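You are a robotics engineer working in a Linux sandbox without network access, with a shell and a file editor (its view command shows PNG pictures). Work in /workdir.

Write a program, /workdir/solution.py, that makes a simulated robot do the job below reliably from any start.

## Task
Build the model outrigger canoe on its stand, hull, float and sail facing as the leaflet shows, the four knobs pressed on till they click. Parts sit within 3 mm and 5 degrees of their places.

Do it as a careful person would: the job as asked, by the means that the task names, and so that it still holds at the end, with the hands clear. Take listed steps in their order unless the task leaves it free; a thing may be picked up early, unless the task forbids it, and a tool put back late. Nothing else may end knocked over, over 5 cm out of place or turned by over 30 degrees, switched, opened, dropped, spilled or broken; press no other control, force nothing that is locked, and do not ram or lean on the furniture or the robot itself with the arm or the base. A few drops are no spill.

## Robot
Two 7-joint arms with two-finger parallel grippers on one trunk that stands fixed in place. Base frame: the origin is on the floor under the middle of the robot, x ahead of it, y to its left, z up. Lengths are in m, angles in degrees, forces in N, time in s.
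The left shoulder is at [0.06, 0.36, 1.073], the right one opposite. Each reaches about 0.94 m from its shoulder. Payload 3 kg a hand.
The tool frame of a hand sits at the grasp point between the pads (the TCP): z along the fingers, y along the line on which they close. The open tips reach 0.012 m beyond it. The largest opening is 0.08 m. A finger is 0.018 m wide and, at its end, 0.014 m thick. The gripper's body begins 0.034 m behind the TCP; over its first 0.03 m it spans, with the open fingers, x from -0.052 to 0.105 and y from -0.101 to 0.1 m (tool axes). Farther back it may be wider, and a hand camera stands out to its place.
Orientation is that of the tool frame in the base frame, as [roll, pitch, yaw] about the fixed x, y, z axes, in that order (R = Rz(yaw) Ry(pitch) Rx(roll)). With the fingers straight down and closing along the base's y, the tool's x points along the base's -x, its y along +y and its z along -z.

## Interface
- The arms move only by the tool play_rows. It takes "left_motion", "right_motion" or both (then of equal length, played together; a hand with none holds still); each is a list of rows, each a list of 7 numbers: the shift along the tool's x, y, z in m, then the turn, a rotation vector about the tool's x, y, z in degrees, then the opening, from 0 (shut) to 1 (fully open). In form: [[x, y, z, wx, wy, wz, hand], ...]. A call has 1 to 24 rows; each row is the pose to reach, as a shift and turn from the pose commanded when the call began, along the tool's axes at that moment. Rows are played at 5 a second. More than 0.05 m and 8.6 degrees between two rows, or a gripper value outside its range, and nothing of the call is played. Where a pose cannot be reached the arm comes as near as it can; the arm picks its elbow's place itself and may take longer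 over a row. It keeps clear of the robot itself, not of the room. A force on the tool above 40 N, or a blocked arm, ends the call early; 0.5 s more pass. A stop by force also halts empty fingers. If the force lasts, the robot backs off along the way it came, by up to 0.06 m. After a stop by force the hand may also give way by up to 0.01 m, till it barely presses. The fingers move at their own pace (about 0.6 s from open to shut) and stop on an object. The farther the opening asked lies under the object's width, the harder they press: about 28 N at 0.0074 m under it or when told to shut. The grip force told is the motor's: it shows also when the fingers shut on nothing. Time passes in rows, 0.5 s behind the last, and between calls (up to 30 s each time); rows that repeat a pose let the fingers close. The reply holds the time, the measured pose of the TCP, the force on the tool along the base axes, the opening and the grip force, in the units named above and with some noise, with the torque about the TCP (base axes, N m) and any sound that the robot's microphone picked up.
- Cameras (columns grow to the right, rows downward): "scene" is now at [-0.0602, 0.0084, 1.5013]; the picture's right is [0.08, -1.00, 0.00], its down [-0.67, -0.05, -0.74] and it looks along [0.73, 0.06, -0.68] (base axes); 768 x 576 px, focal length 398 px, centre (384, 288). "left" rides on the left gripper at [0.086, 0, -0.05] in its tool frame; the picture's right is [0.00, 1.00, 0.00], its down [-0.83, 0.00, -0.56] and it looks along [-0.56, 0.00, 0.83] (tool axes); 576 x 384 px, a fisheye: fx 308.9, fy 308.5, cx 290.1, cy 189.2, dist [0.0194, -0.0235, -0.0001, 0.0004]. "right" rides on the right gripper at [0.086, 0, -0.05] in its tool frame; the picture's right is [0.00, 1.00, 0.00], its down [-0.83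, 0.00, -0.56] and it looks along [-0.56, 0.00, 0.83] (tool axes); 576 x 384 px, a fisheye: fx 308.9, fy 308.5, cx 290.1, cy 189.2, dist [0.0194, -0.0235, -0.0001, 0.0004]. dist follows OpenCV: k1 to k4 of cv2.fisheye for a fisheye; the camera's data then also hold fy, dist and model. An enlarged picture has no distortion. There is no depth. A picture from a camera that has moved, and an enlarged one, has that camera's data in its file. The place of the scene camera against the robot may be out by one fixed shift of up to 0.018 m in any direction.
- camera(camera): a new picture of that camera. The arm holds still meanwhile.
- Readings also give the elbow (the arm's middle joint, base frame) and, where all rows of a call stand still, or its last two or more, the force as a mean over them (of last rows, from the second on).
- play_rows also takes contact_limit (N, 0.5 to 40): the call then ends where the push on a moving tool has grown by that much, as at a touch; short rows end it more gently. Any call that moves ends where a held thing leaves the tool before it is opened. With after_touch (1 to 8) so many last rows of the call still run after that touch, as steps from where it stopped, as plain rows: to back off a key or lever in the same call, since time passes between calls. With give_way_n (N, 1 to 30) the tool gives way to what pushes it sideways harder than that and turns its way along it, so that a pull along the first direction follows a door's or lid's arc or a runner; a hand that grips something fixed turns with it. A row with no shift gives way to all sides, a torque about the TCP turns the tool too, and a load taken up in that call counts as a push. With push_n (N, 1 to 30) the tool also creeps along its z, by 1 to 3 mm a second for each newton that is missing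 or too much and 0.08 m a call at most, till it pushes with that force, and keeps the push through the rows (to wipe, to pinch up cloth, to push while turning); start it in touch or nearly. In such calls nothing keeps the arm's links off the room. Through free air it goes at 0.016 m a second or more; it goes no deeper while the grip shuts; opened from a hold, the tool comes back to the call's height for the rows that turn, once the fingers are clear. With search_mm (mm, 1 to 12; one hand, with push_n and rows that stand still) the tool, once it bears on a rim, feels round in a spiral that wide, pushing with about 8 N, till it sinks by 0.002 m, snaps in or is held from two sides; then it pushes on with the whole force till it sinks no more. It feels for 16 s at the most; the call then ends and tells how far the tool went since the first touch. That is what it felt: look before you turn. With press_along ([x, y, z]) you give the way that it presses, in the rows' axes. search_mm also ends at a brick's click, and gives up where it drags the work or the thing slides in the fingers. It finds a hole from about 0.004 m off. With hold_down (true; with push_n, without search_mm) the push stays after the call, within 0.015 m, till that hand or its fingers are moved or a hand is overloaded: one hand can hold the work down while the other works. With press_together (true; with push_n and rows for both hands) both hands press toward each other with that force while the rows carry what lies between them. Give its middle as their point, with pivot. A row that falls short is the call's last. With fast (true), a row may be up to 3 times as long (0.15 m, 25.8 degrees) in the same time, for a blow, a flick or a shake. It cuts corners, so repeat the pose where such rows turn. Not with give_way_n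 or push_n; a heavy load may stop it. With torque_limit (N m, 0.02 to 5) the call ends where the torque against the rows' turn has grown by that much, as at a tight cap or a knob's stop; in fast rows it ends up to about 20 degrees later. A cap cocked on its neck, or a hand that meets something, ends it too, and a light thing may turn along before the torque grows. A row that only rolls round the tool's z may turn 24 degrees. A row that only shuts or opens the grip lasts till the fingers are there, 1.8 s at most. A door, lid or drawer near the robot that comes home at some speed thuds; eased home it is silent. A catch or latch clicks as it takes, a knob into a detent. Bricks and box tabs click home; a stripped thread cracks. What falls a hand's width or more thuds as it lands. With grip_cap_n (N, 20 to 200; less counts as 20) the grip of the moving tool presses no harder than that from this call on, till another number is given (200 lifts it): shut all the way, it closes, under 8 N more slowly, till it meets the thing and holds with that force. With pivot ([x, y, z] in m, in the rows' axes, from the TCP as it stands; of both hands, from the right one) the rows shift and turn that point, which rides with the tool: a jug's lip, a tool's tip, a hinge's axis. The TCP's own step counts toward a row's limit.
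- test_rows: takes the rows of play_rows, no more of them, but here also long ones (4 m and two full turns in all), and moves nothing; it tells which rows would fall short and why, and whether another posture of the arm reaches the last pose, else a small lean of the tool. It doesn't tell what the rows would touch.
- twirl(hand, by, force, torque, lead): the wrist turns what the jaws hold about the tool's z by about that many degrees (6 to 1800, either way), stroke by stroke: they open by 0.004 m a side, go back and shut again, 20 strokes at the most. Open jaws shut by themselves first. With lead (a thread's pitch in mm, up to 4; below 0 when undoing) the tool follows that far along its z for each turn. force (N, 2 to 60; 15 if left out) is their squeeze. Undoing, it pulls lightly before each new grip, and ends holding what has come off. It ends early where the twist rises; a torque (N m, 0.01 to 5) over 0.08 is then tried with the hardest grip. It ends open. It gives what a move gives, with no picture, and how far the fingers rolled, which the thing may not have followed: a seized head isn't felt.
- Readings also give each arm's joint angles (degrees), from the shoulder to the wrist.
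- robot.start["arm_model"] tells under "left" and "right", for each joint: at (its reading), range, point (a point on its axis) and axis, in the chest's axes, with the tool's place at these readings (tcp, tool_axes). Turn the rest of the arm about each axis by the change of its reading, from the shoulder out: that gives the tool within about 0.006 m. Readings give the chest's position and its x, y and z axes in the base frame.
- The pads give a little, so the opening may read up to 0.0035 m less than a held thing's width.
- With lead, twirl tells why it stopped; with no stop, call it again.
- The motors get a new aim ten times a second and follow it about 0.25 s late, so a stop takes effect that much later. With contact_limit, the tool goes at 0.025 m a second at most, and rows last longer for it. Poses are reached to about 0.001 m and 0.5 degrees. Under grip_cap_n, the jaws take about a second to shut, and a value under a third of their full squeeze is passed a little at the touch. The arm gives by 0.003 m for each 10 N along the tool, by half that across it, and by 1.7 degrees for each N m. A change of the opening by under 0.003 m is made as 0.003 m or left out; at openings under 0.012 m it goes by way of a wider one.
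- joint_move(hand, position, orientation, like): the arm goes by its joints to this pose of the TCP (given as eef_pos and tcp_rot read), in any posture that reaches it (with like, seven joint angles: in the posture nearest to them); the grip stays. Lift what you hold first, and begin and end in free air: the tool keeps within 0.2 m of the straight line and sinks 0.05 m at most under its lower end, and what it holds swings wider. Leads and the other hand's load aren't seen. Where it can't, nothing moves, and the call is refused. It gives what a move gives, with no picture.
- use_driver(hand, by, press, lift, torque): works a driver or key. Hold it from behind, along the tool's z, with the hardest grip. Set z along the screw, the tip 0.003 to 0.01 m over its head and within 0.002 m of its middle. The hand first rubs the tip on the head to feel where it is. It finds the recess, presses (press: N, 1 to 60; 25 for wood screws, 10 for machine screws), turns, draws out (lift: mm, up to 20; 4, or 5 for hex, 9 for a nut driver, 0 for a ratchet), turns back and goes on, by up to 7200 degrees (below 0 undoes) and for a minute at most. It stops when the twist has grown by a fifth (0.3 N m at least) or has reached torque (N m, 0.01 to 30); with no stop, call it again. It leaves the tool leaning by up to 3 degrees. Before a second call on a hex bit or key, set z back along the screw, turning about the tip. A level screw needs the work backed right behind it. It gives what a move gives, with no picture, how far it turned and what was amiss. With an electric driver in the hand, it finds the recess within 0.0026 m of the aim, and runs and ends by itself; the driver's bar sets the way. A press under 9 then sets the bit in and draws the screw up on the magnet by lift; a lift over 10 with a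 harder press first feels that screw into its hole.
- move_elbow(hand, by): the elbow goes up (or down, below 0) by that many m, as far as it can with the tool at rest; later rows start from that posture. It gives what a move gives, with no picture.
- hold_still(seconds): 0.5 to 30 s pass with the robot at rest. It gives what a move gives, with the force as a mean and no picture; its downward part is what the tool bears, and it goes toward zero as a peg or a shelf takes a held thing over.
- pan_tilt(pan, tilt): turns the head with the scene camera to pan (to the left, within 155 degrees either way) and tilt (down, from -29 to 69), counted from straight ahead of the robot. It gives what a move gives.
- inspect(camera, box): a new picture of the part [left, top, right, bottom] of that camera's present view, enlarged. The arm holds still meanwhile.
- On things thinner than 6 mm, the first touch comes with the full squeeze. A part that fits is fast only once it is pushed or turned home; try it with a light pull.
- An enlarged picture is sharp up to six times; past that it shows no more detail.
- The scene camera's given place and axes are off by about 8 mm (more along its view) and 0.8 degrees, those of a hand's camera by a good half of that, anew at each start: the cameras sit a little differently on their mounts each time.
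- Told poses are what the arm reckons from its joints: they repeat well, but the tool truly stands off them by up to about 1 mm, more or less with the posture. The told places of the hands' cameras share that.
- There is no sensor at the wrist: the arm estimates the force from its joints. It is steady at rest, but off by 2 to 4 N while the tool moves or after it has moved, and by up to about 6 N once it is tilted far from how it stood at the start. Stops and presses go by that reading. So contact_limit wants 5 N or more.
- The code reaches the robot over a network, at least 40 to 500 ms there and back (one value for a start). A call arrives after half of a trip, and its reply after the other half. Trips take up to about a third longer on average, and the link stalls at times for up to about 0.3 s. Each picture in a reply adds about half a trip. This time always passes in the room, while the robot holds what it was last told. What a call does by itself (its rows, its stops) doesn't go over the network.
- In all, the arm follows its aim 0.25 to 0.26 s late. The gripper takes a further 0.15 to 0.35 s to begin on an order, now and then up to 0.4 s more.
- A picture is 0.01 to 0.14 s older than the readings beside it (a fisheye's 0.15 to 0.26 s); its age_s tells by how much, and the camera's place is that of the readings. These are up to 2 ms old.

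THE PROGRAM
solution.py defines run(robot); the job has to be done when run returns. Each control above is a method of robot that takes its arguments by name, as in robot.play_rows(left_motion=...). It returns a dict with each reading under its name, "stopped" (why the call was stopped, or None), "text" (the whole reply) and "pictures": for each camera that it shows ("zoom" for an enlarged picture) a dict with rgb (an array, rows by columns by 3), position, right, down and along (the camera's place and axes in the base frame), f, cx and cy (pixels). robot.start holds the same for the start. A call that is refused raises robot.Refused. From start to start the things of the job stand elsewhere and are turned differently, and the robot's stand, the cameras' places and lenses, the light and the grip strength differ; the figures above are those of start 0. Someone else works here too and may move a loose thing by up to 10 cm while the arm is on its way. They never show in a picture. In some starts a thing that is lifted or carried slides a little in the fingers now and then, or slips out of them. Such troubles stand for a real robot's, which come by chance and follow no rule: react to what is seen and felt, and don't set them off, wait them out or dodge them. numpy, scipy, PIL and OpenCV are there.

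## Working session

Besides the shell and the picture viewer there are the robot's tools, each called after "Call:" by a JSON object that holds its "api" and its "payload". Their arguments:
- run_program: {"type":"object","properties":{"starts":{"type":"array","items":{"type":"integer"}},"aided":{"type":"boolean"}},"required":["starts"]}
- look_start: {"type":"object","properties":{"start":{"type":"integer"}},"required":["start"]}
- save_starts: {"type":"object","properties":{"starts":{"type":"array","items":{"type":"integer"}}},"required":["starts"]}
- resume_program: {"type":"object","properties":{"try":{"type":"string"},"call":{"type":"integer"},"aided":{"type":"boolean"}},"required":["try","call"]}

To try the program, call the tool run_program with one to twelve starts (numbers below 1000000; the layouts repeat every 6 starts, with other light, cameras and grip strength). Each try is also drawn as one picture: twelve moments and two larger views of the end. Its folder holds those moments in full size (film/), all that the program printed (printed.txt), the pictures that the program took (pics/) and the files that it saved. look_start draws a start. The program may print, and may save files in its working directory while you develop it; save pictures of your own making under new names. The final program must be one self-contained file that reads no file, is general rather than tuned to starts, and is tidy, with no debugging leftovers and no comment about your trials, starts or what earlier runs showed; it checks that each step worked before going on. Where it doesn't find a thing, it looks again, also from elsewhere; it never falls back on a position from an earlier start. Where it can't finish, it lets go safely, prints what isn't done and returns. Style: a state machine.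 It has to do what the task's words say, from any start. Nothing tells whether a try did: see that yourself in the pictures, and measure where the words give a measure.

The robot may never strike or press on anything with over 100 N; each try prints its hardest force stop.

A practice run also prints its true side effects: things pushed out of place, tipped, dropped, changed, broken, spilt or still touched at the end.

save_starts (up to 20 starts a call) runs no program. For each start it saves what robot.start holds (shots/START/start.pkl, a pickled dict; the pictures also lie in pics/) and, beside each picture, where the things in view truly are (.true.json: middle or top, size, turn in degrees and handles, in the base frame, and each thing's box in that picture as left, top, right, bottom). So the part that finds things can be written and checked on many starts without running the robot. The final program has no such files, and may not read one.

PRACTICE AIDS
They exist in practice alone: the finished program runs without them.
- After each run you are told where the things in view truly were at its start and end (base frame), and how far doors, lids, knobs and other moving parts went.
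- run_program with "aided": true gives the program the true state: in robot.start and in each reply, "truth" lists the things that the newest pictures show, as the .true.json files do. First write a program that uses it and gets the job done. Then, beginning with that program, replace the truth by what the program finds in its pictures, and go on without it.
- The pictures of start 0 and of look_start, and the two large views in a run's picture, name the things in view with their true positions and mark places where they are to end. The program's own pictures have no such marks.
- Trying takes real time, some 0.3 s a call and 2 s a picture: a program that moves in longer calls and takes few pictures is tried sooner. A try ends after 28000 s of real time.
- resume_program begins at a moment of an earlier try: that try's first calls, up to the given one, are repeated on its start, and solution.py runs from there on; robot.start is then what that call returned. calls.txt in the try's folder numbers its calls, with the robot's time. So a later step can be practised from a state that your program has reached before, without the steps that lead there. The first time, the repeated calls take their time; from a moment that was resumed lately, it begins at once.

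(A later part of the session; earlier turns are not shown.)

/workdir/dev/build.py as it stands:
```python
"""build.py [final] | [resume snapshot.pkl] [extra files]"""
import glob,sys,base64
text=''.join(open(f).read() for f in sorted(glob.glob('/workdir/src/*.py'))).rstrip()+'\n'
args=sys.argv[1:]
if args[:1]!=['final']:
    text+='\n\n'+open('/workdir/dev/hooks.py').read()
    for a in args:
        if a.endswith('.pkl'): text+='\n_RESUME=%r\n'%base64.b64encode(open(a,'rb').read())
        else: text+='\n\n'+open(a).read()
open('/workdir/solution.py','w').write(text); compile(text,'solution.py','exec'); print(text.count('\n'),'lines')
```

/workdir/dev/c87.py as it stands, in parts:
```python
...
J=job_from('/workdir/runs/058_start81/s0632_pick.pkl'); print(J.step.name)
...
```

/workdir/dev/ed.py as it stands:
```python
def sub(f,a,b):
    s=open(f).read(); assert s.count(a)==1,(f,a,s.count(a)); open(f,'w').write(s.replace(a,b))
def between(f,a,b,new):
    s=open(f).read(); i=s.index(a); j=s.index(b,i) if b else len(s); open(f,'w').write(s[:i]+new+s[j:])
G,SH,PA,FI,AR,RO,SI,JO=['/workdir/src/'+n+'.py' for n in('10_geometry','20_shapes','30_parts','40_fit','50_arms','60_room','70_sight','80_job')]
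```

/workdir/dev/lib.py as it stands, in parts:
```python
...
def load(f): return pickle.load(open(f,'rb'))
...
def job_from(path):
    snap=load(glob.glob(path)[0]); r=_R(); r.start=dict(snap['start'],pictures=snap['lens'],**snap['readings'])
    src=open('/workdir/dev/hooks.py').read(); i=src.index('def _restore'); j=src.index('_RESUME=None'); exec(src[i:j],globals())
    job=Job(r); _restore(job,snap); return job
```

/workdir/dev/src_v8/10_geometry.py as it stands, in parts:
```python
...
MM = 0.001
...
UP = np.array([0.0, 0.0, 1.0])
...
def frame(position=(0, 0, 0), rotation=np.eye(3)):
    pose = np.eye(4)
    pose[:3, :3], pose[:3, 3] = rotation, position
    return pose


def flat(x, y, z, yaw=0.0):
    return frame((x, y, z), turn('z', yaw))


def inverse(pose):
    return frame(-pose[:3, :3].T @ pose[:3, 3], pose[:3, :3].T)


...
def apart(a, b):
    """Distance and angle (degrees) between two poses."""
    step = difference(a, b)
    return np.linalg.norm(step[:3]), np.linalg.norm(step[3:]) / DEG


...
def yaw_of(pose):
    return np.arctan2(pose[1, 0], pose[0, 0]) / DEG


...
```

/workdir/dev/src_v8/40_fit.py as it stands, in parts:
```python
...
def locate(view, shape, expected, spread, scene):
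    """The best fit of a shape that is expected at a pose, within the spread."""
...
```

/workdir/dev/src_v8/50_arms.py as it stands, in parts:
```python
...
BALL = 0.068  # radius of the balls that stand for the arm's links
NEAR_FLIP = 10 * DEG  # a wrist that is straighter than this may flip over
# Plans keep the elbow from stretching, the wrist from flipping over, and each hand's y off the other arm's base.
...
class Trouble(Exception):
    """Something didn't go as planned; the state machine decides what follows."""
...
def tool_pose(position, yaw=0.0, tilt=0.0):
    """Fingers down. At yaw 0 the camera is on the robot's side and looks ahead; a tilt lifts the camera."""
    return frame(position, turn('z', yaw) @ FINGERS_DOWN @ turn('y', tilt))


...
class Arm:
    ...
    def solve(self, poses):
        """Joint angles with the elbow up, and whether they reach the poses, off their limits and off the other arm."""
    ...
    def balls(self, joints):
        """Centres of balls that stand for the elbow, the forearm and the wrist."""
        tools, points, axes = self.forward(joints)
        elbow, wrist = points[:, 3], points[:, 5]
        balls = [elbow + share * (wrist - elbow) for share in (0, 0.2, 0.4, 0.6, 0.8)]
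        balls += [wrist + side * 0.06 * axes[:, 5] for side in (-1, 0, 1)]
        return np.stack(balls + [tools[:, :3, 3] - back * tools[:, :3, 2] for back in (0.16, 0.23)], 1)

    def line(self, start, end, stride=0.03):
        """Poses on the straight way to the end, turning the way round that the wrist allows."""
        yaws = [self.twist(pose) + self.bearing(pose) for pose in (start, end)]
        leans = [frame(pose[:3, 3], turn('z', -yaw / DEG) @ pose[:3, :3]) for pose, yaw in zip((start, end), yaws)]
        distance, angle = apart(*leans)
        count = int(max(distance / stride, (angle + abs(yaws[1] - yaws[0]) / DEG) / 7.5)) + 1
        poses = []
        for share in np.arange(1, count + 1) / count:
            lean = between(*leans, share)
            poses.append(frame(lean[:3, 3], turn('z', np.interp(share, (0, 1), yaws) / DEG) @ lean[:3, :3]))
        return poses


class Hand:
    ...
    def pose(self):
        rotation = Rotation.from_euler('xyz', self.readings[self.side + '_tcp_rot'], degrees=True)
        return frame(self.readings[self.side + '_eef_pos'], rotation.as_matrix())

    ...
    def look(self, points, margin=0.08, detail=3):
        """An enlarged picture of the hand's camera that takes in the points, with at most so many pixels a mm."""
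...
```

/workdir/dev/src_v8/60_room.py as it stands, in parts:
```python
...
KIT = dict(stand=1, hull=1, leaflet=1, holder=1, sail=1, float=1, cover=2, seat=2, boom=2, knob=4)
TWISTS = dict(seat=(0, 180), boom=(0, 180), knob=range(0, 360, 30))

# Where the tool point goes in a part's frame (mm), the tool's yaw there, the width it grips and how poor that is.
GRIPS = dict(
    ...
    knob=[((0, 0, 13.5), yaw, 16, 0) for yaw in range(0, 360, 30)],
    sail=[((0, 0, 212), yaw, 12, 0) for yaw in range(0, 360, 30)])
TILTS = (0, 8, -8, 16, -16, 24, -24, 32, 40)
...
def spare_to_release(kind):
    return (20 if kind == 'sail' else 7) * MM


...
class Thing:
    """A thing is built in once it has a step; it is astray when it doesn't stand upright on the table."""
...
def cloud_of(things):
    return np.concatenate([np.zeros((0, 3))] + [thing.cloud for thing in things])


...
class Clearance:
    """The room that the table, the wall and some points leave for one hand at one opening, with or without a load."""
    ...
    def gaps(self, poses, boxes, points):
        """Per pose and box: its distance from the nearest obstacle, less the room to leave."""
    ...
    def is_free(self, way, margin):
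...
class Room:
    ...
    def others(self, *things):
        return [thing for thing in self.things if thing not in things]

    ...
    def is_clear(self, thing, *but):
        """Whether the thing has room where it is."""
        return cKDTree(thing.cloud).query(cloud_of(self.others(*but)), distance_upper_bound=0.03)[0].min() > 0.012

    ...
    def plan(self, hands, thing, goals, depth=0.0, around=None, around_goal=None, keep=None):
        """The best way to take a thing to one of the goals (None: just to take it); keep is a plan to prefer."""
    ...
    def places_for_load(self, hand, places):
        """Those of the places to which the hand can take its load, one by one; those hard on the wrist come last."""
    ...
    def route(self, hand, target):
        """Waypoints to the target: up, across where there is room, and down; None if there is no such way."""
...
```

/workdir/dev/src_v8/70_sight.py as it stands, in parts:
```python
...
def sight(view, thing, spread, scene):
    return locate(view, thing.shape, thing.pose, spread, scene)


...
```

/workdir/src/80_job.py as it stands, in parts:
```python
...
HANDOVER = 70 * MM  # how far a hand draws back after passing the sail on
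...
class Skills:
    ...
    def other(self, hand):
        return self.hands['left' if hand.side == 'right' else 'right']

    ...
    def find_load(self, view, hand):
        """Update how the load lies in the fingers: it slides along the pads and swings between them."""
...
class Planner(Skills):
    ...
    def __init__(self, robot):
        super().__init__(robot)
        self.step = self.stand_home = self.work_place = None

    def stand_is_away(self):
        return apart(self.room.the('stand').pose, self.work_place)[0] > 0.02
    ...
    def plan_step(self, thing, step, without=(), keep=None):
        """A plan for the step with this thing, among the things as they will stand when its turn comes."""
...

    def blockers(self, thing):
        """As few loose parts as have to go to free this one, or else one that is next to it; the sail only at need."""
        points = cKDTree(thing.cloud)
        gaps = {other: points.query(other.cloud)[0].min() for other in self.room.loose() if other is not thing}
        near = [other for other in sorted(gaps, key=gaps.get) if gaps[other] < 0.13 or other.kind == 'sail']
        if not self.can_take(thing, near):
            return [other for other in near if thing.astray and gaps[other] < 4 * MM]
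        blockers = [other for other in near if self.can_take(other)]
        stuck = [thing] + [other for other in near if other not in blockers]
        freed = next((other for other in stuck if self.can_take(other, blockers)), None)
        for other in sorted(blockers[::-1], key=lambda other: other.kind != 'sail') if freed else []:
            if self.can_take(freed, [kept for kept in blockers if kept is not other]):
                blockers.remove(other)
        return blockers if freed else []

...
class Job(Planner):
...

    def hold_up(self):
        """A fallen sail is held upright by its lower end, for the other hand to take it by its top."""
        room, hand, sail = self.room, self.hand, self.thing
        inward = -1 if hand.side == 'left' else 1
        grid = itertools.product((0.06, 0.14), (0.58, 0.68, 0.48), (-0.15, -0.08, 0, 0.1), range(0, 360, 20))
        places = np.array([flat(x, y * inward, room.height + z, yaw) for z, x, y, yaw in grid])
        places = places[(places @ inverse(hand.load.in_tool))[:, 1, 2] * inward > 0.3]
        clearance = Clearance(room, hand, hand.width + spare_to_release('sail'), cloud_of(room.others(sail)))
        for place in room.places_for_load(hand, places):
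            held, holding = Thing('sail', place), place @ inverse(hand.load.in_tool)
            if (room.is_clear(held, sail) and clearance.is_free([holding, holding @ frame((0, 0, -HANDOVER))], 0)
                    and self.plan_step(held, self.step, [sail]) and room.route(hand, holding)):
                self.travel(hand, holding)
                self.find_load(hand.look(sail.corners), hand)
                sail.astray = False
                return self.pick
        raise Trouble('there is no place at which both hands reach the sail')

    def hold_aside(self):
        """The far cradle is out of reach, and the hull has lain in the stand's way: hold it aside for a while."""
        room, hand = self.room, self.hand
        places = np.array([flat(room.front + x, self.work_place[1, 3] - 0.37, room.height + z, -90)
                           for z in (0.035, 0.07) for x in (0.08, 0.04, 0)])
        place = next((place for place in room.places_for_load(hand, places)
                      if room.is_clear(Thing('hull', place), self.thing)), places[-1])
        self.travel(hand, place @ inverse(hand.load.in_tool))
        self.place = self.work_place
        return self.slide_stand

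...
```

```bash
cd /workdir; cat > /tmp/mer.py <<'E'
import glob,re,collections,numpy as np
D=collections.defaultdict(list)
for f in sorted(glob.glob('/workdir/runs/0[4-6]*/log.txt')):
    st=''
    for l in open(f):
        if l.startswith('=='): st=l.split()[1]
        m=re.match(r'\s+fit (\w+) q (\S+) p (\S+) c (\S+)',l)
        if m: D[m[1],st].append((*map(float,m.groups()[1:]),f.split('/')[3]))
for k,v in sorted(D.items()):
    a=np.array([x[:3] for x in v]); e=0.6*a[:,0]+0.4*a[:,1]; me=e+0.3*a[:,2]
    if len(a)>30: print(k,len(a),'edge',np.percentile(e,[0,1,5,50]).round(2),'col',np.percentile(a[:,2],[0,1,5,50]).round(2),'merit',np.percentile(me,[0,1,5,50]).round(2))
E
python3 /tmp/mer.py
```

```text
('boom', 'align') 105 edge [0.79 0.79 0.82 0.88] col [0.69 0.72 0.76 0.98] merit [1.02 1.03 1.07 1.16]
('boom', 'bring') 94 edge [0.79 0.79 0.81 0.86] col [0.67 0.68 0.75 0.96] merit [1.02 1.02 1.06 1.14]
('boom', 'check') 91 edge [0.78 0.79 0.8  0.87] col [0.7  0.74 0.78 0.99] merit [1.01 1.04 1.08 1.16]
('boom', 'enter') 100 edge [0.77 0.77 0.81 0.88] col [0.74 0.74 0.77 0.96] merit [1.01 1.02 1.06 1.16]
('boom', 'pick') 291 edge [0.1  0.8  0.87 0.91] col [-1.    0.77  0.84  0.98] merit [-0.2   1.1   1.14  1.2 ]
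('boom', 'put_down') 33 edge [0.21 0.42 0.85 0.9 ] col [-0.94 -0.44  0.64  0.96] merit [-0.07  0.29  1.07  1.2 ]
('cover', 'align') 136 edge [0.75 0.75 0.77 0.83] col [0.43 0.45 0.75 0.99] merit [0.99 1.02 1.05 1.12]
('cover', 'bring') 121 edge [0.2  0.75 0.76 0.84] col [0.33 0.38 0.73 0.99] merit [0.32 0.95 1.05 1.13]
('cover', 'check') 97 edge [0.81 0.81 0.83 0.89] col [0.34 0.47 0.67 1.  ] merit [1.   1.04 1.07 1.18]
('cover', 'enter') 120 edge [0.75 0.75 0.77 0.85] col [0.37 0.5  0.78 0.99] merit [1.   1.02 1.05 1.14]
('cover', 'pick') 324 edge [0.07 0.67 0.81 0.88] col [-1.    0.22  0.64  0.99] merit [-0.23  0.92  1.04  1.17]
('cover', 'pick_aside') 99 edge [0.7  0.7  0.72 0.79] col [0.2  0.28 0.38 0.96] merit [0.81 0.82 0.89 1.07]
('cover', 'put_down') 57 edge [0.74 0.74 0.77 0.84] col [-0.12  0.32  0.73  0.99] merit [0.84 0.91 1.   1.14]
('float', 'align') 296 edge [0.55 0.56 0.67 0.8 ] col [0.89 0.9  0.94 0.98] merit [0.83 0.85 0.97 1.09]
('float', 'bring') 246 edge [0.54 0.56 0.65 0.8 ] col [0.86 0.89 0.93 0.98] merit [0.83 0.85 0.94 1.1 ]
('float', 'check') 50 edge [0.76 0.77 0.79 0.86] col [0.67 0.68 0.77 0.79] merit [1.   1.01 1.03 1.09]
('float', 'enter') 270 edge [0.56 0.61 0.66 0.81] col [0.87 0.91 0.93 0.98] merit [0.84 0.9  0.95 1.1 ]
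('float', 'pick') 173 edge [0.7  0.74 0.75 0.82] col [0.75 0.77 0.79 0.81] merit [0.94 0.97 1.   1.08]
('float', 'pick_aside') 49 edge [0.29 0.33 0.52 0.86] col [0.27 0.31 0.57 0.95] merit [0.39 0.44 0.68 1.13]
('foot', 'align') 94 edge [0.64 0.64 0.67 0.69] col [0.59 0.61 0.76 0.88] merit [0.86 0.87 0.89 0.96]
('foot', 'bring') 82 edge [0.33 0.52 0.63 0.69] col [0.86 0.86 0.86 0.99] merit [0.63 0.79 0.89 0.98]
('foot', 'enter') 82 edge [0.57 0.58 0.6  0.63] col [0.6  0.6  0.71 0.86] merit [0.81 0.81 0.82 0.89]
('hull', 'align') 524 edge [0.61 0.7  0.77 0.86] col [-0.12  0.    0.15  0.52] merit [0.74 0.8  0.85 1.01]
('hull', 'bring') 468 edge [0.28 0.41 0.74 0.87] col [-0.19 -0.01  0.29  0.57] merit [0.35 0.37 0.87 1.04]
('hull', 'check') 372 edge [0.66 0.7  0.73 0.85] col [0.   0.07 0.15 0.5 ] merit [0.75 0.78 0.81 1.  ]
('hull', 'enter') 486 edge [0.57 0.68 0.77 0.86] col [-0.04 -0.02  0.08  0.5 ] merit [0.68 0.79 0.83 1.  ]
('hull', 'pick') 183 edge [0.67 0.71 0.82 0.86] col [0.29 0.31 0.35 0.49] merit [0.82 0.87 0.94 1.01]
('knob', 'align') 264 edge [0.65 0.69 0.74 0.83] col [0.77 0.85 0.91 0.99] merit [0.92 0.95 1.03 1.13]
('knob', 'bring') 212 edge [0.65 0.71 0.75 0.84] col [0.8  0.89 0.91 0.99] merit [0.92 0.99 1.04 1.14]
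('knob', 'enter') 244 edge [0.67 0.69 0.76 0.84] col [0.67 0.86 0.9  0.99] merit [0.93 0.96 1.05 1.13]
('knob', 'pick') 552 edge [0.12 0.81 0.87 0.92] col [-1.   0.8  0.9  1. ] merit [-0.18  1.1   1.16  1.22]
('knob', 'pick_aside') 56 edge [0.1  0.11 0.41 0.92] col [-1.   -1.    0.5   0.97] merit [-0.2  -0.15  0.58  1.19]
('knob', 'press') 178 edge [0.7  0.73 0.76 0.82] col [0.17 0.23 0.88 0.99] merit [0.84 0.95 1.03 1.11]
('knob', 'put_down') 37 edge [0.68 0.68 0.7  0.93] col [0.14 0.34 0.73 0.98] merit [0.94 0.95 0.97 1.21]
('sail', 'align') 57 edge [0.66 0.67 0.71 0.83] col [0.42 0.48 0.74 0.97] merit [0.96 0.96 0.98 1.12]
('sail', 'bring') 52 edge [0.7  0.71 0.72 0.82] col [0.4  0.43 0.8  1.  ] merit [0.99 0.99 1.   1.11]
('sail', 'check') 42 edge [0.75 0.76 0.78 0.84] col [0.32 0.34 0.41 0.96] merit [0.97 0.97 0.99 1.1 ]
('sail', 'enter') 51 edge [0.72 0.72 0.74 0.83] col [0.4  0.41 0.61 0.96] merit [0.97 0.98 1.   1.11]
('sail', 'pick') 152 edge [0.64 0.66 0.73 0.86] col [0.24 0.27 0.33 1.  ] merit [0.94 0.96 0.98 1.14]
('seat', 'align') 173 edge [0.7  0.71 0.72 0.79] col [0.69 0.73 0.79 0.99] merit [0.95 0.98 1.01 1.08]
('seat', 'bring') 163 edge [0.66 0.68 0.7  0.78] col [0.74 0.78 0.89 1.  ] merit [0.96 0.96 0.98 1.07]
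('seat', 'check') 93 edge [0.84 0.86 0.88 0.91] col [0.82 0.84 0.88 1.  ] merit [1.11 1.13 1.16 1.2 ]
('seat', 'enter') 168 edge [0.64 0.68 0.73 0.79] col [0.71 0.71 0.75 0.99] merit [0.9  0.93 1.   1.07]
('seat', 'pick') 289 edge [0.21 0.8  0.83 0.89] col [-1.    0.79  0.98  1.  ] merit [-0.09  1.1   1.12  1.19]
('seat', 'pick_aside') 81 edge [0.74 0.75 0.77 0.84] col [0.27 0.37 0.56 1.  ] merit [0.9  0.96 1.02 1.13]
('seat', 'put_down') 36 edge [0.75 0.76 0.79 0.88] col [0.5  0.57 0.78 1.  ] merit [0.98 1.01 1.07 1.18]
('stand', 'align') 55 edge [0.45 0.47 0.6  0.71] col [0.27 0.39 0.49 0.69] merit [0.57 0.61 0.78 0.92]
('stand', 'bring') 148 edge [0.54 0.57 0.61 0.69] col [-0.35  0.06  0.46  0.9 ] merit [0.55 0.64 0.76 0.95]
('stand', 'enter') 52 edge [0.42 0.46 0.57 0.71] col [0.41 0.44 0.54 0.7 ] merit [0.58 0.6  0.78 0.91]
('stand', 'return_stand') 44 edge [0.48 0.5  0.54 0.65] col [0.62 0.63 0.68 0.78] merit [0.72 0.72 0.77 0.89]
('stand', 'slide_stand') 161 edge [0.13 0.13 0.21 0.66] col [-0.49 -0.39  0.56  0.99] merit [0.03 0.04 0.33 0.95]
```

```bash
cd /workdir; export OMP_NUM_THREADS=1 OPENBLAS_NUM_THREADS=1; cp -r src dev/src_v9; python3 - <<'E'
exec(open('/workdir/dev/ed.py').read())
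sub(SI,'''    return locate(view, thing.shape, thing.pose, spread, scene)
''','''    """The best fit near a thing's pose. The stand's plate mirrors the light, so its colour isn't held against it."""
    fit = locate(view, thing.shape, thing.pose, spread, scene)
    if thing.kind == 'stand':
        fit.colour = max(fit.colour, 0.5)
    return fit
''')
sub(AR,'''    def line(self, start, end, stride=0.03):''','''    def gaps(self, poses, other, other_poses):
        """Per pair of tool poses: the room between this arm and the other one."""
        mine, theirs = self.balls(self.solve(poses)[0]), other.balls(other.solve(other_poses)[0])
        return np.linalg.norm(mine[:, :, None] - theirs[:, None], axis=3).min((1, 2)) - 2 * BALL

    def line(self, start, end, stride=0.03):''')
sub(AR,'''NEAR_FLIP =''','''ARM_GAP = 0.085  # the room to leave between the balls of the two arms
NEAR_FLIP =''')
between(JO,'''    def hold_up(self):''','''    def hold_aside(self):''','''    def hold_up(self):
        """A fallen sail is held upright by its lower end, for the other hand to take it by its top."""
        room, hand, sail = self.room, self.hand, self.thing
        clearance = Clearance(room, hand, hand.width + spare_to_release('sail'), cloud_of(room.others(sail)))
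        for place in room.places_for_load(hand, self.places_to_hand_over(hand)):
            held, holding = Thing('sail', place), place @ inverse(hand.load.in_tool)
            if (room.is_clear(held, sail) and clearance.is_free([holding, holding @ frame((0, 0, -HANDOVER))], 0)
                    and self.plan_step(held, self.step, [sail]) and room.route(hand, holding)):
                self.handovers.append(place)
                self.travel(hand, holding)
                self.find_load(hand.look(sail.corners), hand)
                sail.astray = False
                return self.pick
        raise Trouble('there is no place at which both hands reach the sail')

''')
sub(JO,'''    def blockers(self, thing):''','''    def places_to_hand_over(self, hand):
        """Upright poses for the sail at which both arms have room; those that have been tried come last."""
        inward = -1 if hand.side == 'left' else 1
        grid = itertools.product((0.06, 0.14), (0.58, 0.68, 0.48), (-0.15, -0.08, 0, 0.1), range(0, 360, 20))
        places = np.array([flat(x, y * inward, self.room.height + z, yaw) for z, x, y, yaw in grid])
        holding = places @ inverse(hand.load.in_tool)
        taking = np.array([tool_pose(place[:3, 3] + UP * MAST_GRIP * MM) for place in places])
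        places = places[(holding[:, 1, 2] * inward > 0.3) & (hand.arm.gaps(holding, self.other(hand).arm, taking) > ARM_GAP)]
        tries = [sum(apart(place, tried)[0] < 0.01 for tried in self.handovers) for place in places]
        return places[np.argsort(tries, kind='stable')]

    def blockers(self, thing):''')
sub(JO,'''        places = places[(holding[:, 1, 2] * inward > 0.3) & (hand.arm.gaps(holding, self.other(hand).arm, taking) > ARM_GAP)]
''','''        roomy = hand.arm.gaps(holding, self.other(hand).arm, taking) > ARM_GAP
        places = places[roomy & (holding[:, 1, 2] * inward > 0.3)]
''')
sub(JO,'''        self.step = self.stand_home = self.work_place = None
''','''        self.step = self.stand_home = self.work_place = None
        self.handovers = []
''')
sub(RO,'''# Where the tool point goes in a part's frame''','''MAST_GRIP = 212  # mm over the mast's foot

# Where the tool point goes in a part's frame''')
sub(RO,'(0, 0, 212)','(0, 0, MAST_GRIP)')
sub(RO,'''knob=range(0, 360, 30))

MAST_GRIP''','''knob=range(0, 360, 30))
MAST_GRIP''')
E
awk 'length>120' src/*.py
cat > dev/gaps.py <<'E'
src=open('/workdir/dev/c87.py').read().split("if __name__")[0]; exec(src)
def scan(J,name):
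    room,hand,sail=J.room,J.hand,J.thing
    class Done(Exception): pass
    def travel(h,t): raise Done
    J.travel=travel
    for n in range(3):
        t0=time.time()
        try: J.hold_up()
        except Done: pass
        place=J.handovers[-1]; holding=place@inverse(hand.load.in_tool); plan=J.plan_step(Thing('sail',place),J.step,[sail])
        print(name,(place[:3,3]*1e3).round(),round(yaw_of(place)),hand.arm.gaps(holding[None],plan.hand.arm,plan.tool[None]),'%.0f s'%(time.time()-t0),flush=True)
scan(J,'87')
for f in ('041_start3/s1029','044_start37/s0769','056_start67/s0650'): scan(job_from(f'/workdir/runs/{f}_hold_up.pkl'),f)
E
time python3 dev/gaps.py
```

```text
sail
[0.477 0.147 0.841]
[  0. -14.  40.]
87 [480.  80. 800.] 180 [0.09] 3 s
87 [ 480. -100.  800.] 160 [0.089] 3 s
87 [580. 150. 880.] 160 [0.089] 3 s
041_start3/s1029 [ 580. -150.  880.] 20 [0.134] 8 s
041_start3/s1029 [580. -80. 880.] 0 [0.154] 11 s
041_start3/s1029 [580.   0. 880.] 20 [0.175] 11 s
044_start37/s0769 [ 580. -150.  880.] 180 [0.142] 3 s
044_start37/s0769 [580. -80. 880.] 180 [0.158] 3 s
044_start37/s0769 [ 680. -150.  880.] 180 [0.187] 3 s
056_start67/s0650 [480. 150. 800.] 160 [0.093] 5 s
056_start67/s0650 [580. 150. 880.] 160 [0.132] 4 s
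056_start67/s0650 [580.  80. 880.] 140 [0.145] 5 s
real	1m1.744s
user	1m1.207s
sys	0m0.375s
```

```bash
cd /workdir; python3 dev/build.py
```

```text
2566 lines
```

Call:
{"api": "run_program", "payload": {"starts": [87,89,95]}}

```text
start 87: the program ran to its end; ended at 1897 s after 1047 calls; force stops 0; side effects: none; picture: runs/066_start87/film.png
truly, at the start (base frame, m): canoe stand middle [0.808, 0.098, 0.751], turned -98.0 degrees; canoe hull middle [0.662, 0.077, 0.772], turned -91.0 degrees; outrigger float middle [0.843, 0.269, 0.772], turned -2.0 degrees; canoe sail middle [0.89, -0.255, 0.859], turned 152.0 degrees; deck cover middle [0.823, 0.354, 0.763], turned -171.0 degrees; canoe seat middle [0.615, 0.337, 0.749], turned -80.0 degrees; cross boom middle [0.871, -0.083, 0.745], turned 0.0 degrees; deck cover middle [0.722, 0.469, 0.763], turned 18.0 degrees; canoe seat middle [0.825, 0.443, 0.749], turned -130.0 degrees; cross boom middle [0.795, -0.152, 0.745], turned 1.0 degrees; boom knob middle [0.579, -0.171, 0.747], turned -155.0 degrees; boom knob middle [0.742, -0.294, 0.747], turned -170.0 degrees; boom knob middle [0.722, -0.078, 0.747], turned -142.0 degrees; boom knob middle [0.675, -0.149, 0.747], turned 158.0 degrees; mast holder middle [0.836, -0.227, 0.756], turned 152.0 degrees
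truly, at the end (base frame, m): canoe stand middle [0.806, 0.091, 0.751], turned -91.0 degrees; canoe hull middle [0.851, 0.09, 0.789], turned -90.0 degrees; outrigger float middle [0.755, 0.091, 0.789], turned -91.0 degrees; canoe sail middle [0.851, 0.129, 0.889], turned -90.0 degrees; deck cover middle [0.852, 0.238, 0.826], turned 89.0 degrees; canoe seat middle [0.85, 0.006, 0.802], turned -91.0 degrees; cross boom middle [0.803, 0.148, 0.808], turned 0.0 degrees; deck cover middle [0.85, -0.057, 0.826], turned -90.0 degrees; canoe seat middle [0.851, 0.176, 0.802], turned -91.0 degrees; cross boom middle [0.802, 0.033, 0.808], turned 0.0 degrees; boom knob middle [0.85, 0.032, 0.821], turned -143.0 degrees; boom knob middle [0.851, 0.148, 0.821], turned -134.0 degrees; boom knob middle [0.756, 0.149, 0.821], turned 130.0 degrees; boom knob middle [0.755, 0.033, 0.821], turned -72.0 degrees
Trouble: the stand is not where it was
Trouble: the seat left the left hand
Trouble: the seat left the left hand
Trouble: the seat left the left hand
The canoe is built.

start 89: the program ran to its end; ended at 806 s after 567 calls; force stops 0; side effects: none; picture: runs/066_start89/film.png
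truly, at the start (base frame, m): canoe stand middle [0.806, 0.091, 0.751], turned -95.0 degrees; canoe hull middle [0.654, 0.05, 0.772], turned -95.0 degrees; outrigger float middle [0.806, 0.269, 0.772], turned 2.0 degrees; canoe sail middle [0.859, -0.279, 0.859], turned -175.0 degrees; deck cover middle [0.791, 0.345, 0.763], turned 170.0 degrees; canoe seat middle [0.631, 0.345, 0.749], turned -79.0 degrees; cross boom middle [0.801, -0.088, 0.745], turned 0.0 degrees; deck cover middle [0.804, 0.453, 0.763], turned 34.0 degrees; canoe seat middle [0.668, 0.4, 0.749], turned -81.0 degrees; cross boom middle [0.855, -0.143, 0.745], turned 6.0 degrees; boom knob middle [0.755, -0.181, 0.747], turned -156.0 degrees; boom knob middle [0.629, -0.207, 0.747], turned 170.0 degrees; boom knob middle [0.807, -0.208, 0.747], turned -161.0 degrees; boom knob middle [0.673, -0.229, 0.747], turned 167.0 degrees; mast holder middle [0.798, -0.284, 0.756], turned -175.0 degrees
truly, at the end (base frame, m): canoe stand middle [0.807, 0.093, 0.751], turned -90.0 degrees; canoe hull middle [0.852, 0.093, 0.789], turned -90.0 degrees; outrigger float middle [0.757, 0.093, 0.789], turned -90.0 degrees; canoe sail middle [0.852, 0.131, 0.889], turned -90.0 degrees; deck cover middle [0.852, 0.24, 0.826], turned 90.0 degrees; canoe seat middle [0.852, 0.008, 0.802], turned -90.0 degrees; cross boom middle [0.804, 0.035, 0.808], turned 0.0 degrees; deck cover middle [0.852, -0.055, 0.826], turned -90.0 degrees; canoe seat middle [0.852, 0.178, 0.802], turned 91.0 degrees; cross boom middle [0.805, 0.15, 0.808], turned 0.0 degrees; boom knob middle [0.757, 0.035, 0.821], turned -114.0 degrees; boom knob middle [0.852, 0.151, 0.821], turned 169.0 degrees; boom knob middle [0.757, 0.151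, 0.821], turned -50.0 degrees; boom knob middle [0.852, 0.035, 0.821], turned -168.0 degrees
The canoe is built.

start 95: the program ran to its end; ended at 978 s after 617 calls; force stops 0; side effects: none; picture: runs/066_start95/film.png
truly, at the start (base frame, m): canoe stand middle [0.806, 0.091, 0.751], turned -95.0 degrees; canoe hull middle [0.654, 0.05, 0.772], turned -95.0 degrees; outrigger float middle [0.806, 0.269, 0.772], turned 2.0 degrees; canoe sail middle [0.859, -0.279, 0.859], turned -175.0 degrees; deck cover middle [0.791, 0.345, 0.763], turned 170.0 degrees; canoe seat middle [0.631, 0.345, 0.749], turned -79.0 degrees; cross boom middle [0.801, -0.088, 0.745], turned 0.0 degrees; deck cover middle [0.804, 0.453, 0.763], turned 34.0 degrees; canoe seat middle [0.668, 0.4, 0.749], turned -81.0 degrees; cross boom middle [0.855, -0.143, 0.745], turned 6.0 degrees; boom knob middle [0.755, -0.181, 0.747], turned -156.0 degrees; boom knob middle [0.629, -0.207, 0.747], turned 170.0 degrees; boom knob middle [0.807, -0.208, 0.747], turned -161.0 degrees; boom knob middle [0.673, -0.229, 0.747], turned 167.0 degrees; mast holder middle [0.798, -0.284, 0.756], turned -175.0 degrees
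truly, at the end (base frame, m): canoe stand middle [0.806, 0.091, 0.751], turned -90.0 degrees; canoe hull middle [0.851, 0.092, 0.789], turned -90.0 degrees; outrigger float middle [0.756, 0.09, 0.789], turned -90.0 degrees; canoe sail middle [0.851, 0.13, 0.889], turned -90.0 degrees; deck cover middle [0.852, 0.24, 0.826], turned 90.0 degrees; canoe seat middle [0.851, 0.176, 0.802], turned 90.0 degrees; cross boom middle [0.804, 0.033, 0.808], turned 0.0 degrees; deck cover middle [0.85, -0.056, 0.826], turned -91.0 degrees; canoe seat middle [0.851, 0.007, 0.802], turned -90.0 degrees; cross boom middle [0.804, 0.149, 0.808], turned 0.0 degrees; boom knob middle [0.756, 0.032, 0.821], turned -107.0 degrees; boom knob middle [0.851, 0.034, 0.821], turned -176.0 degrees; boom knob middle [0.756, 0.148, 0.821], turned -78.0 degrees; boom knob middle [0.851, 0.15, 0.821], turned 177.0 degrees
Trouble: the seat is not where it was
The canoe is built.
```

```bash
cd /workdir; cp dev/final_062.py solution.py; grep -n -B22 -A30 "stand is not" runs/066_start87/log.txt | cut -c1-200; grep "fit stand" runs/066_start95/log.txt | cut -c1-150
```

```text
47-c32 67.6 play_rows r 6  [660.7  78.5 823.4] yaw 89 F [ 0.7 -0.8  3.2] w 60.5 g 0 j3 3 j7 -51 ey -0.19 
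48-c34 view 7 right f=244
49-   fit hull q 0.87 p 0.83 c 0.61 n 486 d [ 0.13 -0.32  0.14  0.07 -0.    0.03] at [661.3  77.4 740.1] -91.2 [-0.  -0.1]
50-c35 71.5 play_rows r 1  [661.8  77.2 803.3] yaw 89 F [ 0.7 -0.9  2. ] w 60.5 g 0 j3 3 j7 -51 ey -0.19 
51-c37 view 8 right f=251
52-   fit hull q 0.88 p 0.85 c 0.60 n 529 d [ 0.31 -0.29  0.19  0.04 -0.   -0.01] at [661.6  77.1 740.3] -91.2 [-0.  -0.1]
53-c38 74.9 play_rows r 2  [661.7  77.3 790. ] yaw 89 F [ 1.9  0.  -0.2] w 60.5 g 0 j3 3 j7 -51 ey -0.19 
54-c39 76.2 play_rows r 2  [660.6  76.7 778.4] yaw 89 F [ 0.3 -1.9  1.7] w 60.5 g 0 j3 3 j7 -52 ey -0.18 
55-c40 78.2 play_rows r 2  [660.7  76.7 778.5] yaw 89 F [ 0.5 -2.3  1.4] w 48.0 g 31 j3 3 j7 -52 ey -0.18 
56-c41 79.7 play_rows r 3  [660.7  76.5 798.8] yaw 89 F [ 0.8 -0.3 -2.3] w 48.0 g 30 j3 3 j7 -52 ey -0.19 
57-c43 view 9 right f=233
58-   fit hull q 0.88 p 0.88 c 0.48 n 505 d [ 0.4  -0.37  0.13  0.01 -0.55 -0.32] at [660.8  76.7 760.6] -91.1 [-0.2 -0.1]
59-== hold_aside hull (call 43, 25s cpu)
60-c44 86.8 play_rows r 12  [ 629.5 -116.1  815.5] yaw 90 F [ 1.5  1.6 -0.4] w 48.0 g 30 j3 2 j7 -66 ey -0.27 
61-c45 89.3 play_rows r 8  [ 605.7 -270.1  813. ] yaw 90 F [ 0.   0.5 -0.7] w 48.0 g 30 j3 1 j7 -80 ey -0.33 
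62-== slide_stand hull (call 45, 27s cpu)
63-c46 92.9 play_rows l 6  [571.3 373.3 983.1] yaw -39 F [ 2.6 -1.7  0.1] w 45.4 g 0 j3 9 j7 -40 ey 0.36 
64-c47 94.9 play_rows l 6  [694.4 193.8 914.9] yaw -78 F [1.  0.  0.2] w 45.4 g 0 j3 16 j7 -57 ey 0.34 
65-c48 97.2 joint_move l   [694.  193.8 914.9] yaw -78 F [ 0.5 -0.6  1.1] w 45.4 g 0 j3 -1 j7 -63 ey 0.30 
66-c49 99.1 play_rows l 5  [756.5 105.  817.6] yaw -97 F [ 0.8 -0.1  1.9] w 45.4 g 0 j3 4 j7 -75 ey 0.26 
67-c51 view 10 left f=266
68-   fit stand q 0.09 p 0.09 c 0.50 n 687 d [ 2.39 -4.19 -0.   -0.01 -0.01 -0.39] at [808.   95.4 740. ] -97.4 [-0.  0.]
69:SAY Trouble: the stand is not where it was
70-== recover hull (call 51, 28s cpu)
71-c52 103.1 play_rows l 5  [755.5 105.6 856.2] yaw -97 F [ 0.1 -0.3 -0.2] w 45.4 g 0 j3 4 j7 -75 ey 0.27 
72-c53 105.0 play_rows r 5  [ 605.7 -270.3  852.8] yaw 90 F [ 1.3 -0.2 -2.2] w 48.0 g 30 j3 1 j7 -80 ey -0.33 
73-== put_down hull (call 53, 28s cpu)
74-c54 109.5 play_rows l 6  [673.6 224.4 935.9] yaw -71 F [ 0.2 -0.9  0.1] w 45.4 g 0 j3 -0 j7 -59 ey 0.32 
75-c55 111.6 play_rows l 6  [ 551.7  401.7 1001.1] yaw -32 F [ 0.6 -0.6 -0.5] w 45.4 g 0 j3 -10 j7 -36 ey 0.37 
76-c56 113.4 play_rows l 5  [ 451.8  550.  1051.1] yaw -0 F [ 0.8 -1.8 -0.7] w 45.4 g 0 j3 -20 j7 -20 ey 0.39 
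77-c57 114.8 joint_move l   [ 451.9  550.1 1051. ] yaw -0 F [ 0.3 -0.9  0.4] w 45.4 g 0 j3 -11 j7 -22 ey 0.37 
78-c58 116.0 joint_move l   [ 451.7  550.3 1050.9] yaw -0 F [ 1.1 -3.   0.4] w 45.4 g 0 j3 -1 j7 -26 ey 0.35 
79-c59 119.8 play_rows r 7  [ 699.8 -350.1  816.7] yaw 135 F [ 1.3 -0.3 -1.7] w 48.0 g 30 j3 6 j7 -130 ey -0.37 
80-c60 121.1 play_rows r 2  [ 700.7 -348.8  798.7] yaw 135 F [ 0.2 -0.1  0.3] w 48.0 g 30 j3 6 j7 -130 ey -0.37 
81-c62 view 11 right f=233
82-   fit hull q 0.89 p 0.88 c 0.46 n 505 d [-0.08 -0.02  0.05 -0.03  0.1   0.16] at [ 700.6 -348.8  760.7] -44.8 [ 0.1 -0.1]
83-c63 124.8 play_rows r 3  [ 699.9 -349.3  785.9] yaw 135 F [ 1.   1.3 -0.4] w 48.0 g 30 j3 6 j7 -130 ey -0.37 
84-c64 126.6 play_rows r 5 {'contact_limit': 8} [ 699.6 -349.2  778.3] yaw 135 F [0.8 0.8 1.2] w 48.0 g 30 j3 6 j7 -130 ey -0.37 
85-c65 128.0 play_rows r 2  [ 699.6 -349.1  778.3] yaw 135 F [ 1.7 -0.9  1.6] w 56.0 g 0 j3 6 j7 -129 ey -0.37 
86-c66 129.8 play_rows r 5  [ 699.4 -348.8  817.4] yaw 135 F [ 1.6 -1.1  1. ] w 56.0 g 0 j3 6 j7 -129 ey -0.37 
87-== look_again hull (call 66, 33s cpu)
88-c68 view 12 right f=243
89-   fit hull q 0.89 p 0.86 c 0.66 n 497 d [-0.62  0.36  0.08  0.04  0.04  0.23] at [ 699.5 -348.9  740.1] -44.8 [ 0. -0.]
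90-== review hull (call 68, 33s cpu)
91-c69 134.9 play_rows r 6  [ 499.5 -348.9  917.7] yaw 135 F [ 2.3 -0.7  1.3] w 56.0 g 0 j3 10 j7 -134 ey -0.35 
92-c70 136.8 play_rows r 6  [ 474.1 -353.   958.7] yaw 92 F [ 2.6  0.4 -0.4] w 56.0 g 0 j3 12 j7 -94 ey -0.35 
93-c71 138.9 play_rows r 6  [ 449.5 -356.  1001.2] yaw 50 F [ 0.6 -0.2  1.3] w 56.0 g 0 j3 16 j7 -56 ey -0.32 
94-c72 140.3 joint_move r   [ 449.4 -355.8 1001.4] yaw 50 F [ 0.2 -0.7  1.8] w 56.0 g 0 j3 -0 j7 -50 ey -0.36 
95-c73 142.5 play_rows r 7  [ 424.2 -359.4 1042.7] yaw 7 F [1.6 0.8 0.1] w 56.0 g 0 j3 6 j7 -10 ey -0.34 
96-c74 143.5 play_rows r 1  [ 419.8 -360.1 1050.5] yaw 0 F [ 0.2 -0.6  0.2] w 56.0 g 0 j3 8 j7 -4 ey -0.33 
97-c75 146.1 play_rows l 6  [ 525.6  355.  1103.5] yaw -0 F [ 1.6  0.  -1.6] w 0.0 g 24 j3 14 j7 -5 ey 0.33 
98-c76 147.3 play_rows l 2  [ 549.4  290.  1119.9] yaw 0 F [ 0.  -0.3  1. ] w 0.0 g 24 j3 19 j7 4 ey 0.33 
99-c77 148.8 joint_move l   [ 549.2  290.  1120.3] yaw -0 F [ 1.4 -1.7 -1.8] w 0.0 g 24 j3 9 j7 8 ey 0.35 
   fit stand q 0.67 p 0.70 c 0.97 n 619 d [-0.42  2.47  0.03 -0.08 -0.    0.12] at [806.4  91.  740. ] -95.5 [-0.   0.1]
   fit stand q 0.69 p 0.70 c 0.95 n 656 d [-0.03 -0.05  0.05 -0.06 -0.01 -0.02] at [806.4  91.  740.1] -95.5 [-0.   0.1]
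   fit stand q 0.71 p 0.72 c 1.00 n 766 d [-0.77  1.89  0.02 -0.09 -0.01 -0.27] at [625.2  89.7 740. ] -90.0 [-0.   0.1]
   fit stand q 0.63 p 0.70 c 0.81 n 420 d [-0.    0.71  0.38  0.34 -0.39  0.04] at [625.2  90.5 740.4] -90.0 [-0.4 -0.3]
   fit stand q 0.67 p 0.68 c 0.50 n 391 d [0.33 0.46 0.5  0.39 0.17 0.17] at [625.5  90.2 740.5] -89.8 [ 0.2 -0.3]
   fit stand q 0.68 p 0.61 c 0.62 n 180 d [ 0.54  0.12  0.13 -0.2   0.07 -0.11] at [625.9  90.4 740.1] -90.0 [0.1 0.2]
   fit stand q 0.73 p 0.73 c 0.58 n 260 d [-0.49 -0.73  0.25 -0.27  0.07 -0.01] at [625.4  89.7 740.3] -90.0 [0.1 0.3]
   fit stand q 0.77 p 0.71 c 0.52 n 222 d [ 0.29 -0.18  0.29 -0.14  0.03  0.05] at [625.7  89.5 740.3] -90.0 [0.  0.1]
   fit stand q 0.75 p 0.75 c 0.60 n 269 d [ 0.03 -0.51  0.28 -0.14  0.14  0.01] at [625.7  89.  740.3] -90.0 [0.1 0.1]
   fit stand q 0.63 p 0.60 c 0.50 n 336 d [ 3.81  1.25 -0.06  0.    0.01 -0.11] at [810.7  90.3 739.9] -90.1 [ 0. -0.]
```

```bash
cd /workdir; python3 dev/build.py final; cat dev/pm.py; ls runs/062_start89 runs/062_start89/pics | head -60; sed -n 38,135p runs/062_start89/calls.txt | awk '{printf "%s:%s:%s  ", $1,$2,$4} END {print ""}'
```

```text
2466 lines
"""pm.py run first last cols: montage of a try's own pictures, with call, time and tool position"""
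import glob,json,sys
import numpy as np
from PIL import Image, ImageDraw
d=glob.glob('/workdir/runs/'+sys.argv[1])[0]; a,b,cols=map(int,sys.argv[2:5])
fs=sorted(glob.glob(d+'/pics/*_zoom.png'),key=lambda f:int(f.split('/')[-1].split('_')[0]))
ins=[c for c in (l.split() for l in open(d+'/calls.txt')) if c[-1]=='inspect']
sel=list(zip(fs,ins))[a:b if b else None]; W=H=1890//cols
m=Image.new('RGB',(W*cols,H*((len(sel)+cols-1)//cols)))
for i,(f,c) in enumerate(sel):
    j=json.load(open(f[:-3]+'json'))
    im=Image.open(f).convert('RGB'); im.thumbnail((W,H)); ImageDraw.Draw(im).text((4,4),f'{f.split("/")[-1][:-9]} c{c[0]} {c[1]}s\n{[round(x*1e3) for x in j["position"]]}',fill='yellow')
    m.paste(im,((i%cols)*W,(i//cols)*H))
m.save('/workdir/pics/m.png'); print(len(fs))
runs/062_start89:
calls.txt
film
film.png
pics
printed.txt
solution.py

runs/062_start89/pics:
000_left.json
000_left.png
000_right.json
000_right.png
000_scene.json
000_scene.png
004_zoom.json
004_zoom.png
008_zoom.json
008_zoom.png
013_zoom.json
013_zoom.png
016_zoom.json
016_zoom.png
023_zoom.json
023_zoom.png
034_zoom.json
034_zoom.png
040_zoom.json
040_zoom.png
044_zoom.json
044_zoom.png
062_zoom.json
062_zoom.png
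072_zoom.json
072_zoom.png
078_zoom.json
078_zoom.png
085_zoom.json
085_zoom.png
092_zoom.json
092_zoom.png
098_zoom.json
098_zoom.png
104_zoom.json
104_zoom.png
108_zoom.json
108_zoom.png
115_zoom.json
115_zoom.png
125_zoom.json
125_zoom.png
128_zoom.json
128_zoom.png
137_zoom.json
137_zoom.png
145_zoom.json
145_zoom.png
149_zoom.json
149_zoom.png
152_zoom.json
38:58.3:play_rows  39:59.5:play_rows  40:61.4:play_rows  41:62.8:play_rows  42:64.4:play_rows  43:66.0:play_rows  44:68.7:play_rows  45:70.6:play_rows  46:71.8:play_rows  47:74.0:play_rows  48:75.0:play_rows  49:76.5:joint_move  50:77.4:play_rows  51:78.5:hold_still  52:78.6:inspect  53:81.0:play_rows  54:82.2:joint_move  55:83.4:play_rows  56:86.4:play_rows  57:87.4:play_rows  58:89.1:play_rows  59:90.2:hold_still  60:90.3:inspect  61:98.1:play_rows  62:100.0:play_rows  63:101.4:play_rows  64:102.5:hold_still  65:102.6:inspect  66:105.3:play_rows  67:107.1:play_rows  68:108.3:joint_move  69:109.5:play_rows  70:110.6:hold_still  71:110.7:inspect  72:113.5:play_rows  73:115.0:play_rows  74:116.1:joint_move  75:117.2:joint_move  76:118.3:hold_still  77:118.5:inspect  78:121.1:play_rows  79:122.7:play_rows  80:123.9:joint_move  81:125.0:hold_still  82:125.1:inspect  83:135.8:play_rows  84:138.4:play_rows  85:139.4:play_rows  86:140.5:hold_still  87:140.6:inspect  88:142.1:play_rows  89:143.2:hold_still  90:143.3:inspect  91:144.8:play_rows  92:145.8:play_rows  93:148.7:play_rows  94:149.9:play_rows  95:151.0:hold_still  96:151.1:inspect  97:156.0:play_rows  98:158.0:play_rows  99:159.3:joint_move  100:161.9:play_rows  101:164.5:play_rows  102:166.9:play_rows  103:168.0:hold_still  104:168.1:inspect  105:169.7:play_rows  106:170.8:hold_still  107:170.9:inspect  108:172.4:play_rows  109:173.5:play_rows  110:175.2:play_rows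  111:180.3:play_rows  112:182.5:play_rows  113:185.1:play_rows  114:186.2:hold_still  115:186.2:inspect  116:189.1:play_rows  117:191.6:play_rows  118:192.6:play_rows  119:196.7:play_rows  120:199.3:play_rows  121:200.3:hold_still  122:200.4:inspect  123:204.7:play_rows  124:205.8:hold_still  125:205.9:inspect  126:209.6:play_rows  127:210.6:hold_still  128:210.7:inspect  129:212.5:play_rows  130:213.6:hold_still  131:213.7:inspect  132:216.1:play_rows  133:217.7:play_rows  134:218.7:hold_still  135:219.0:inspect  
```

```bash
cd /workdir; python3 dev/pm.py '062_start89' 4 24 5
```

```text
116
```

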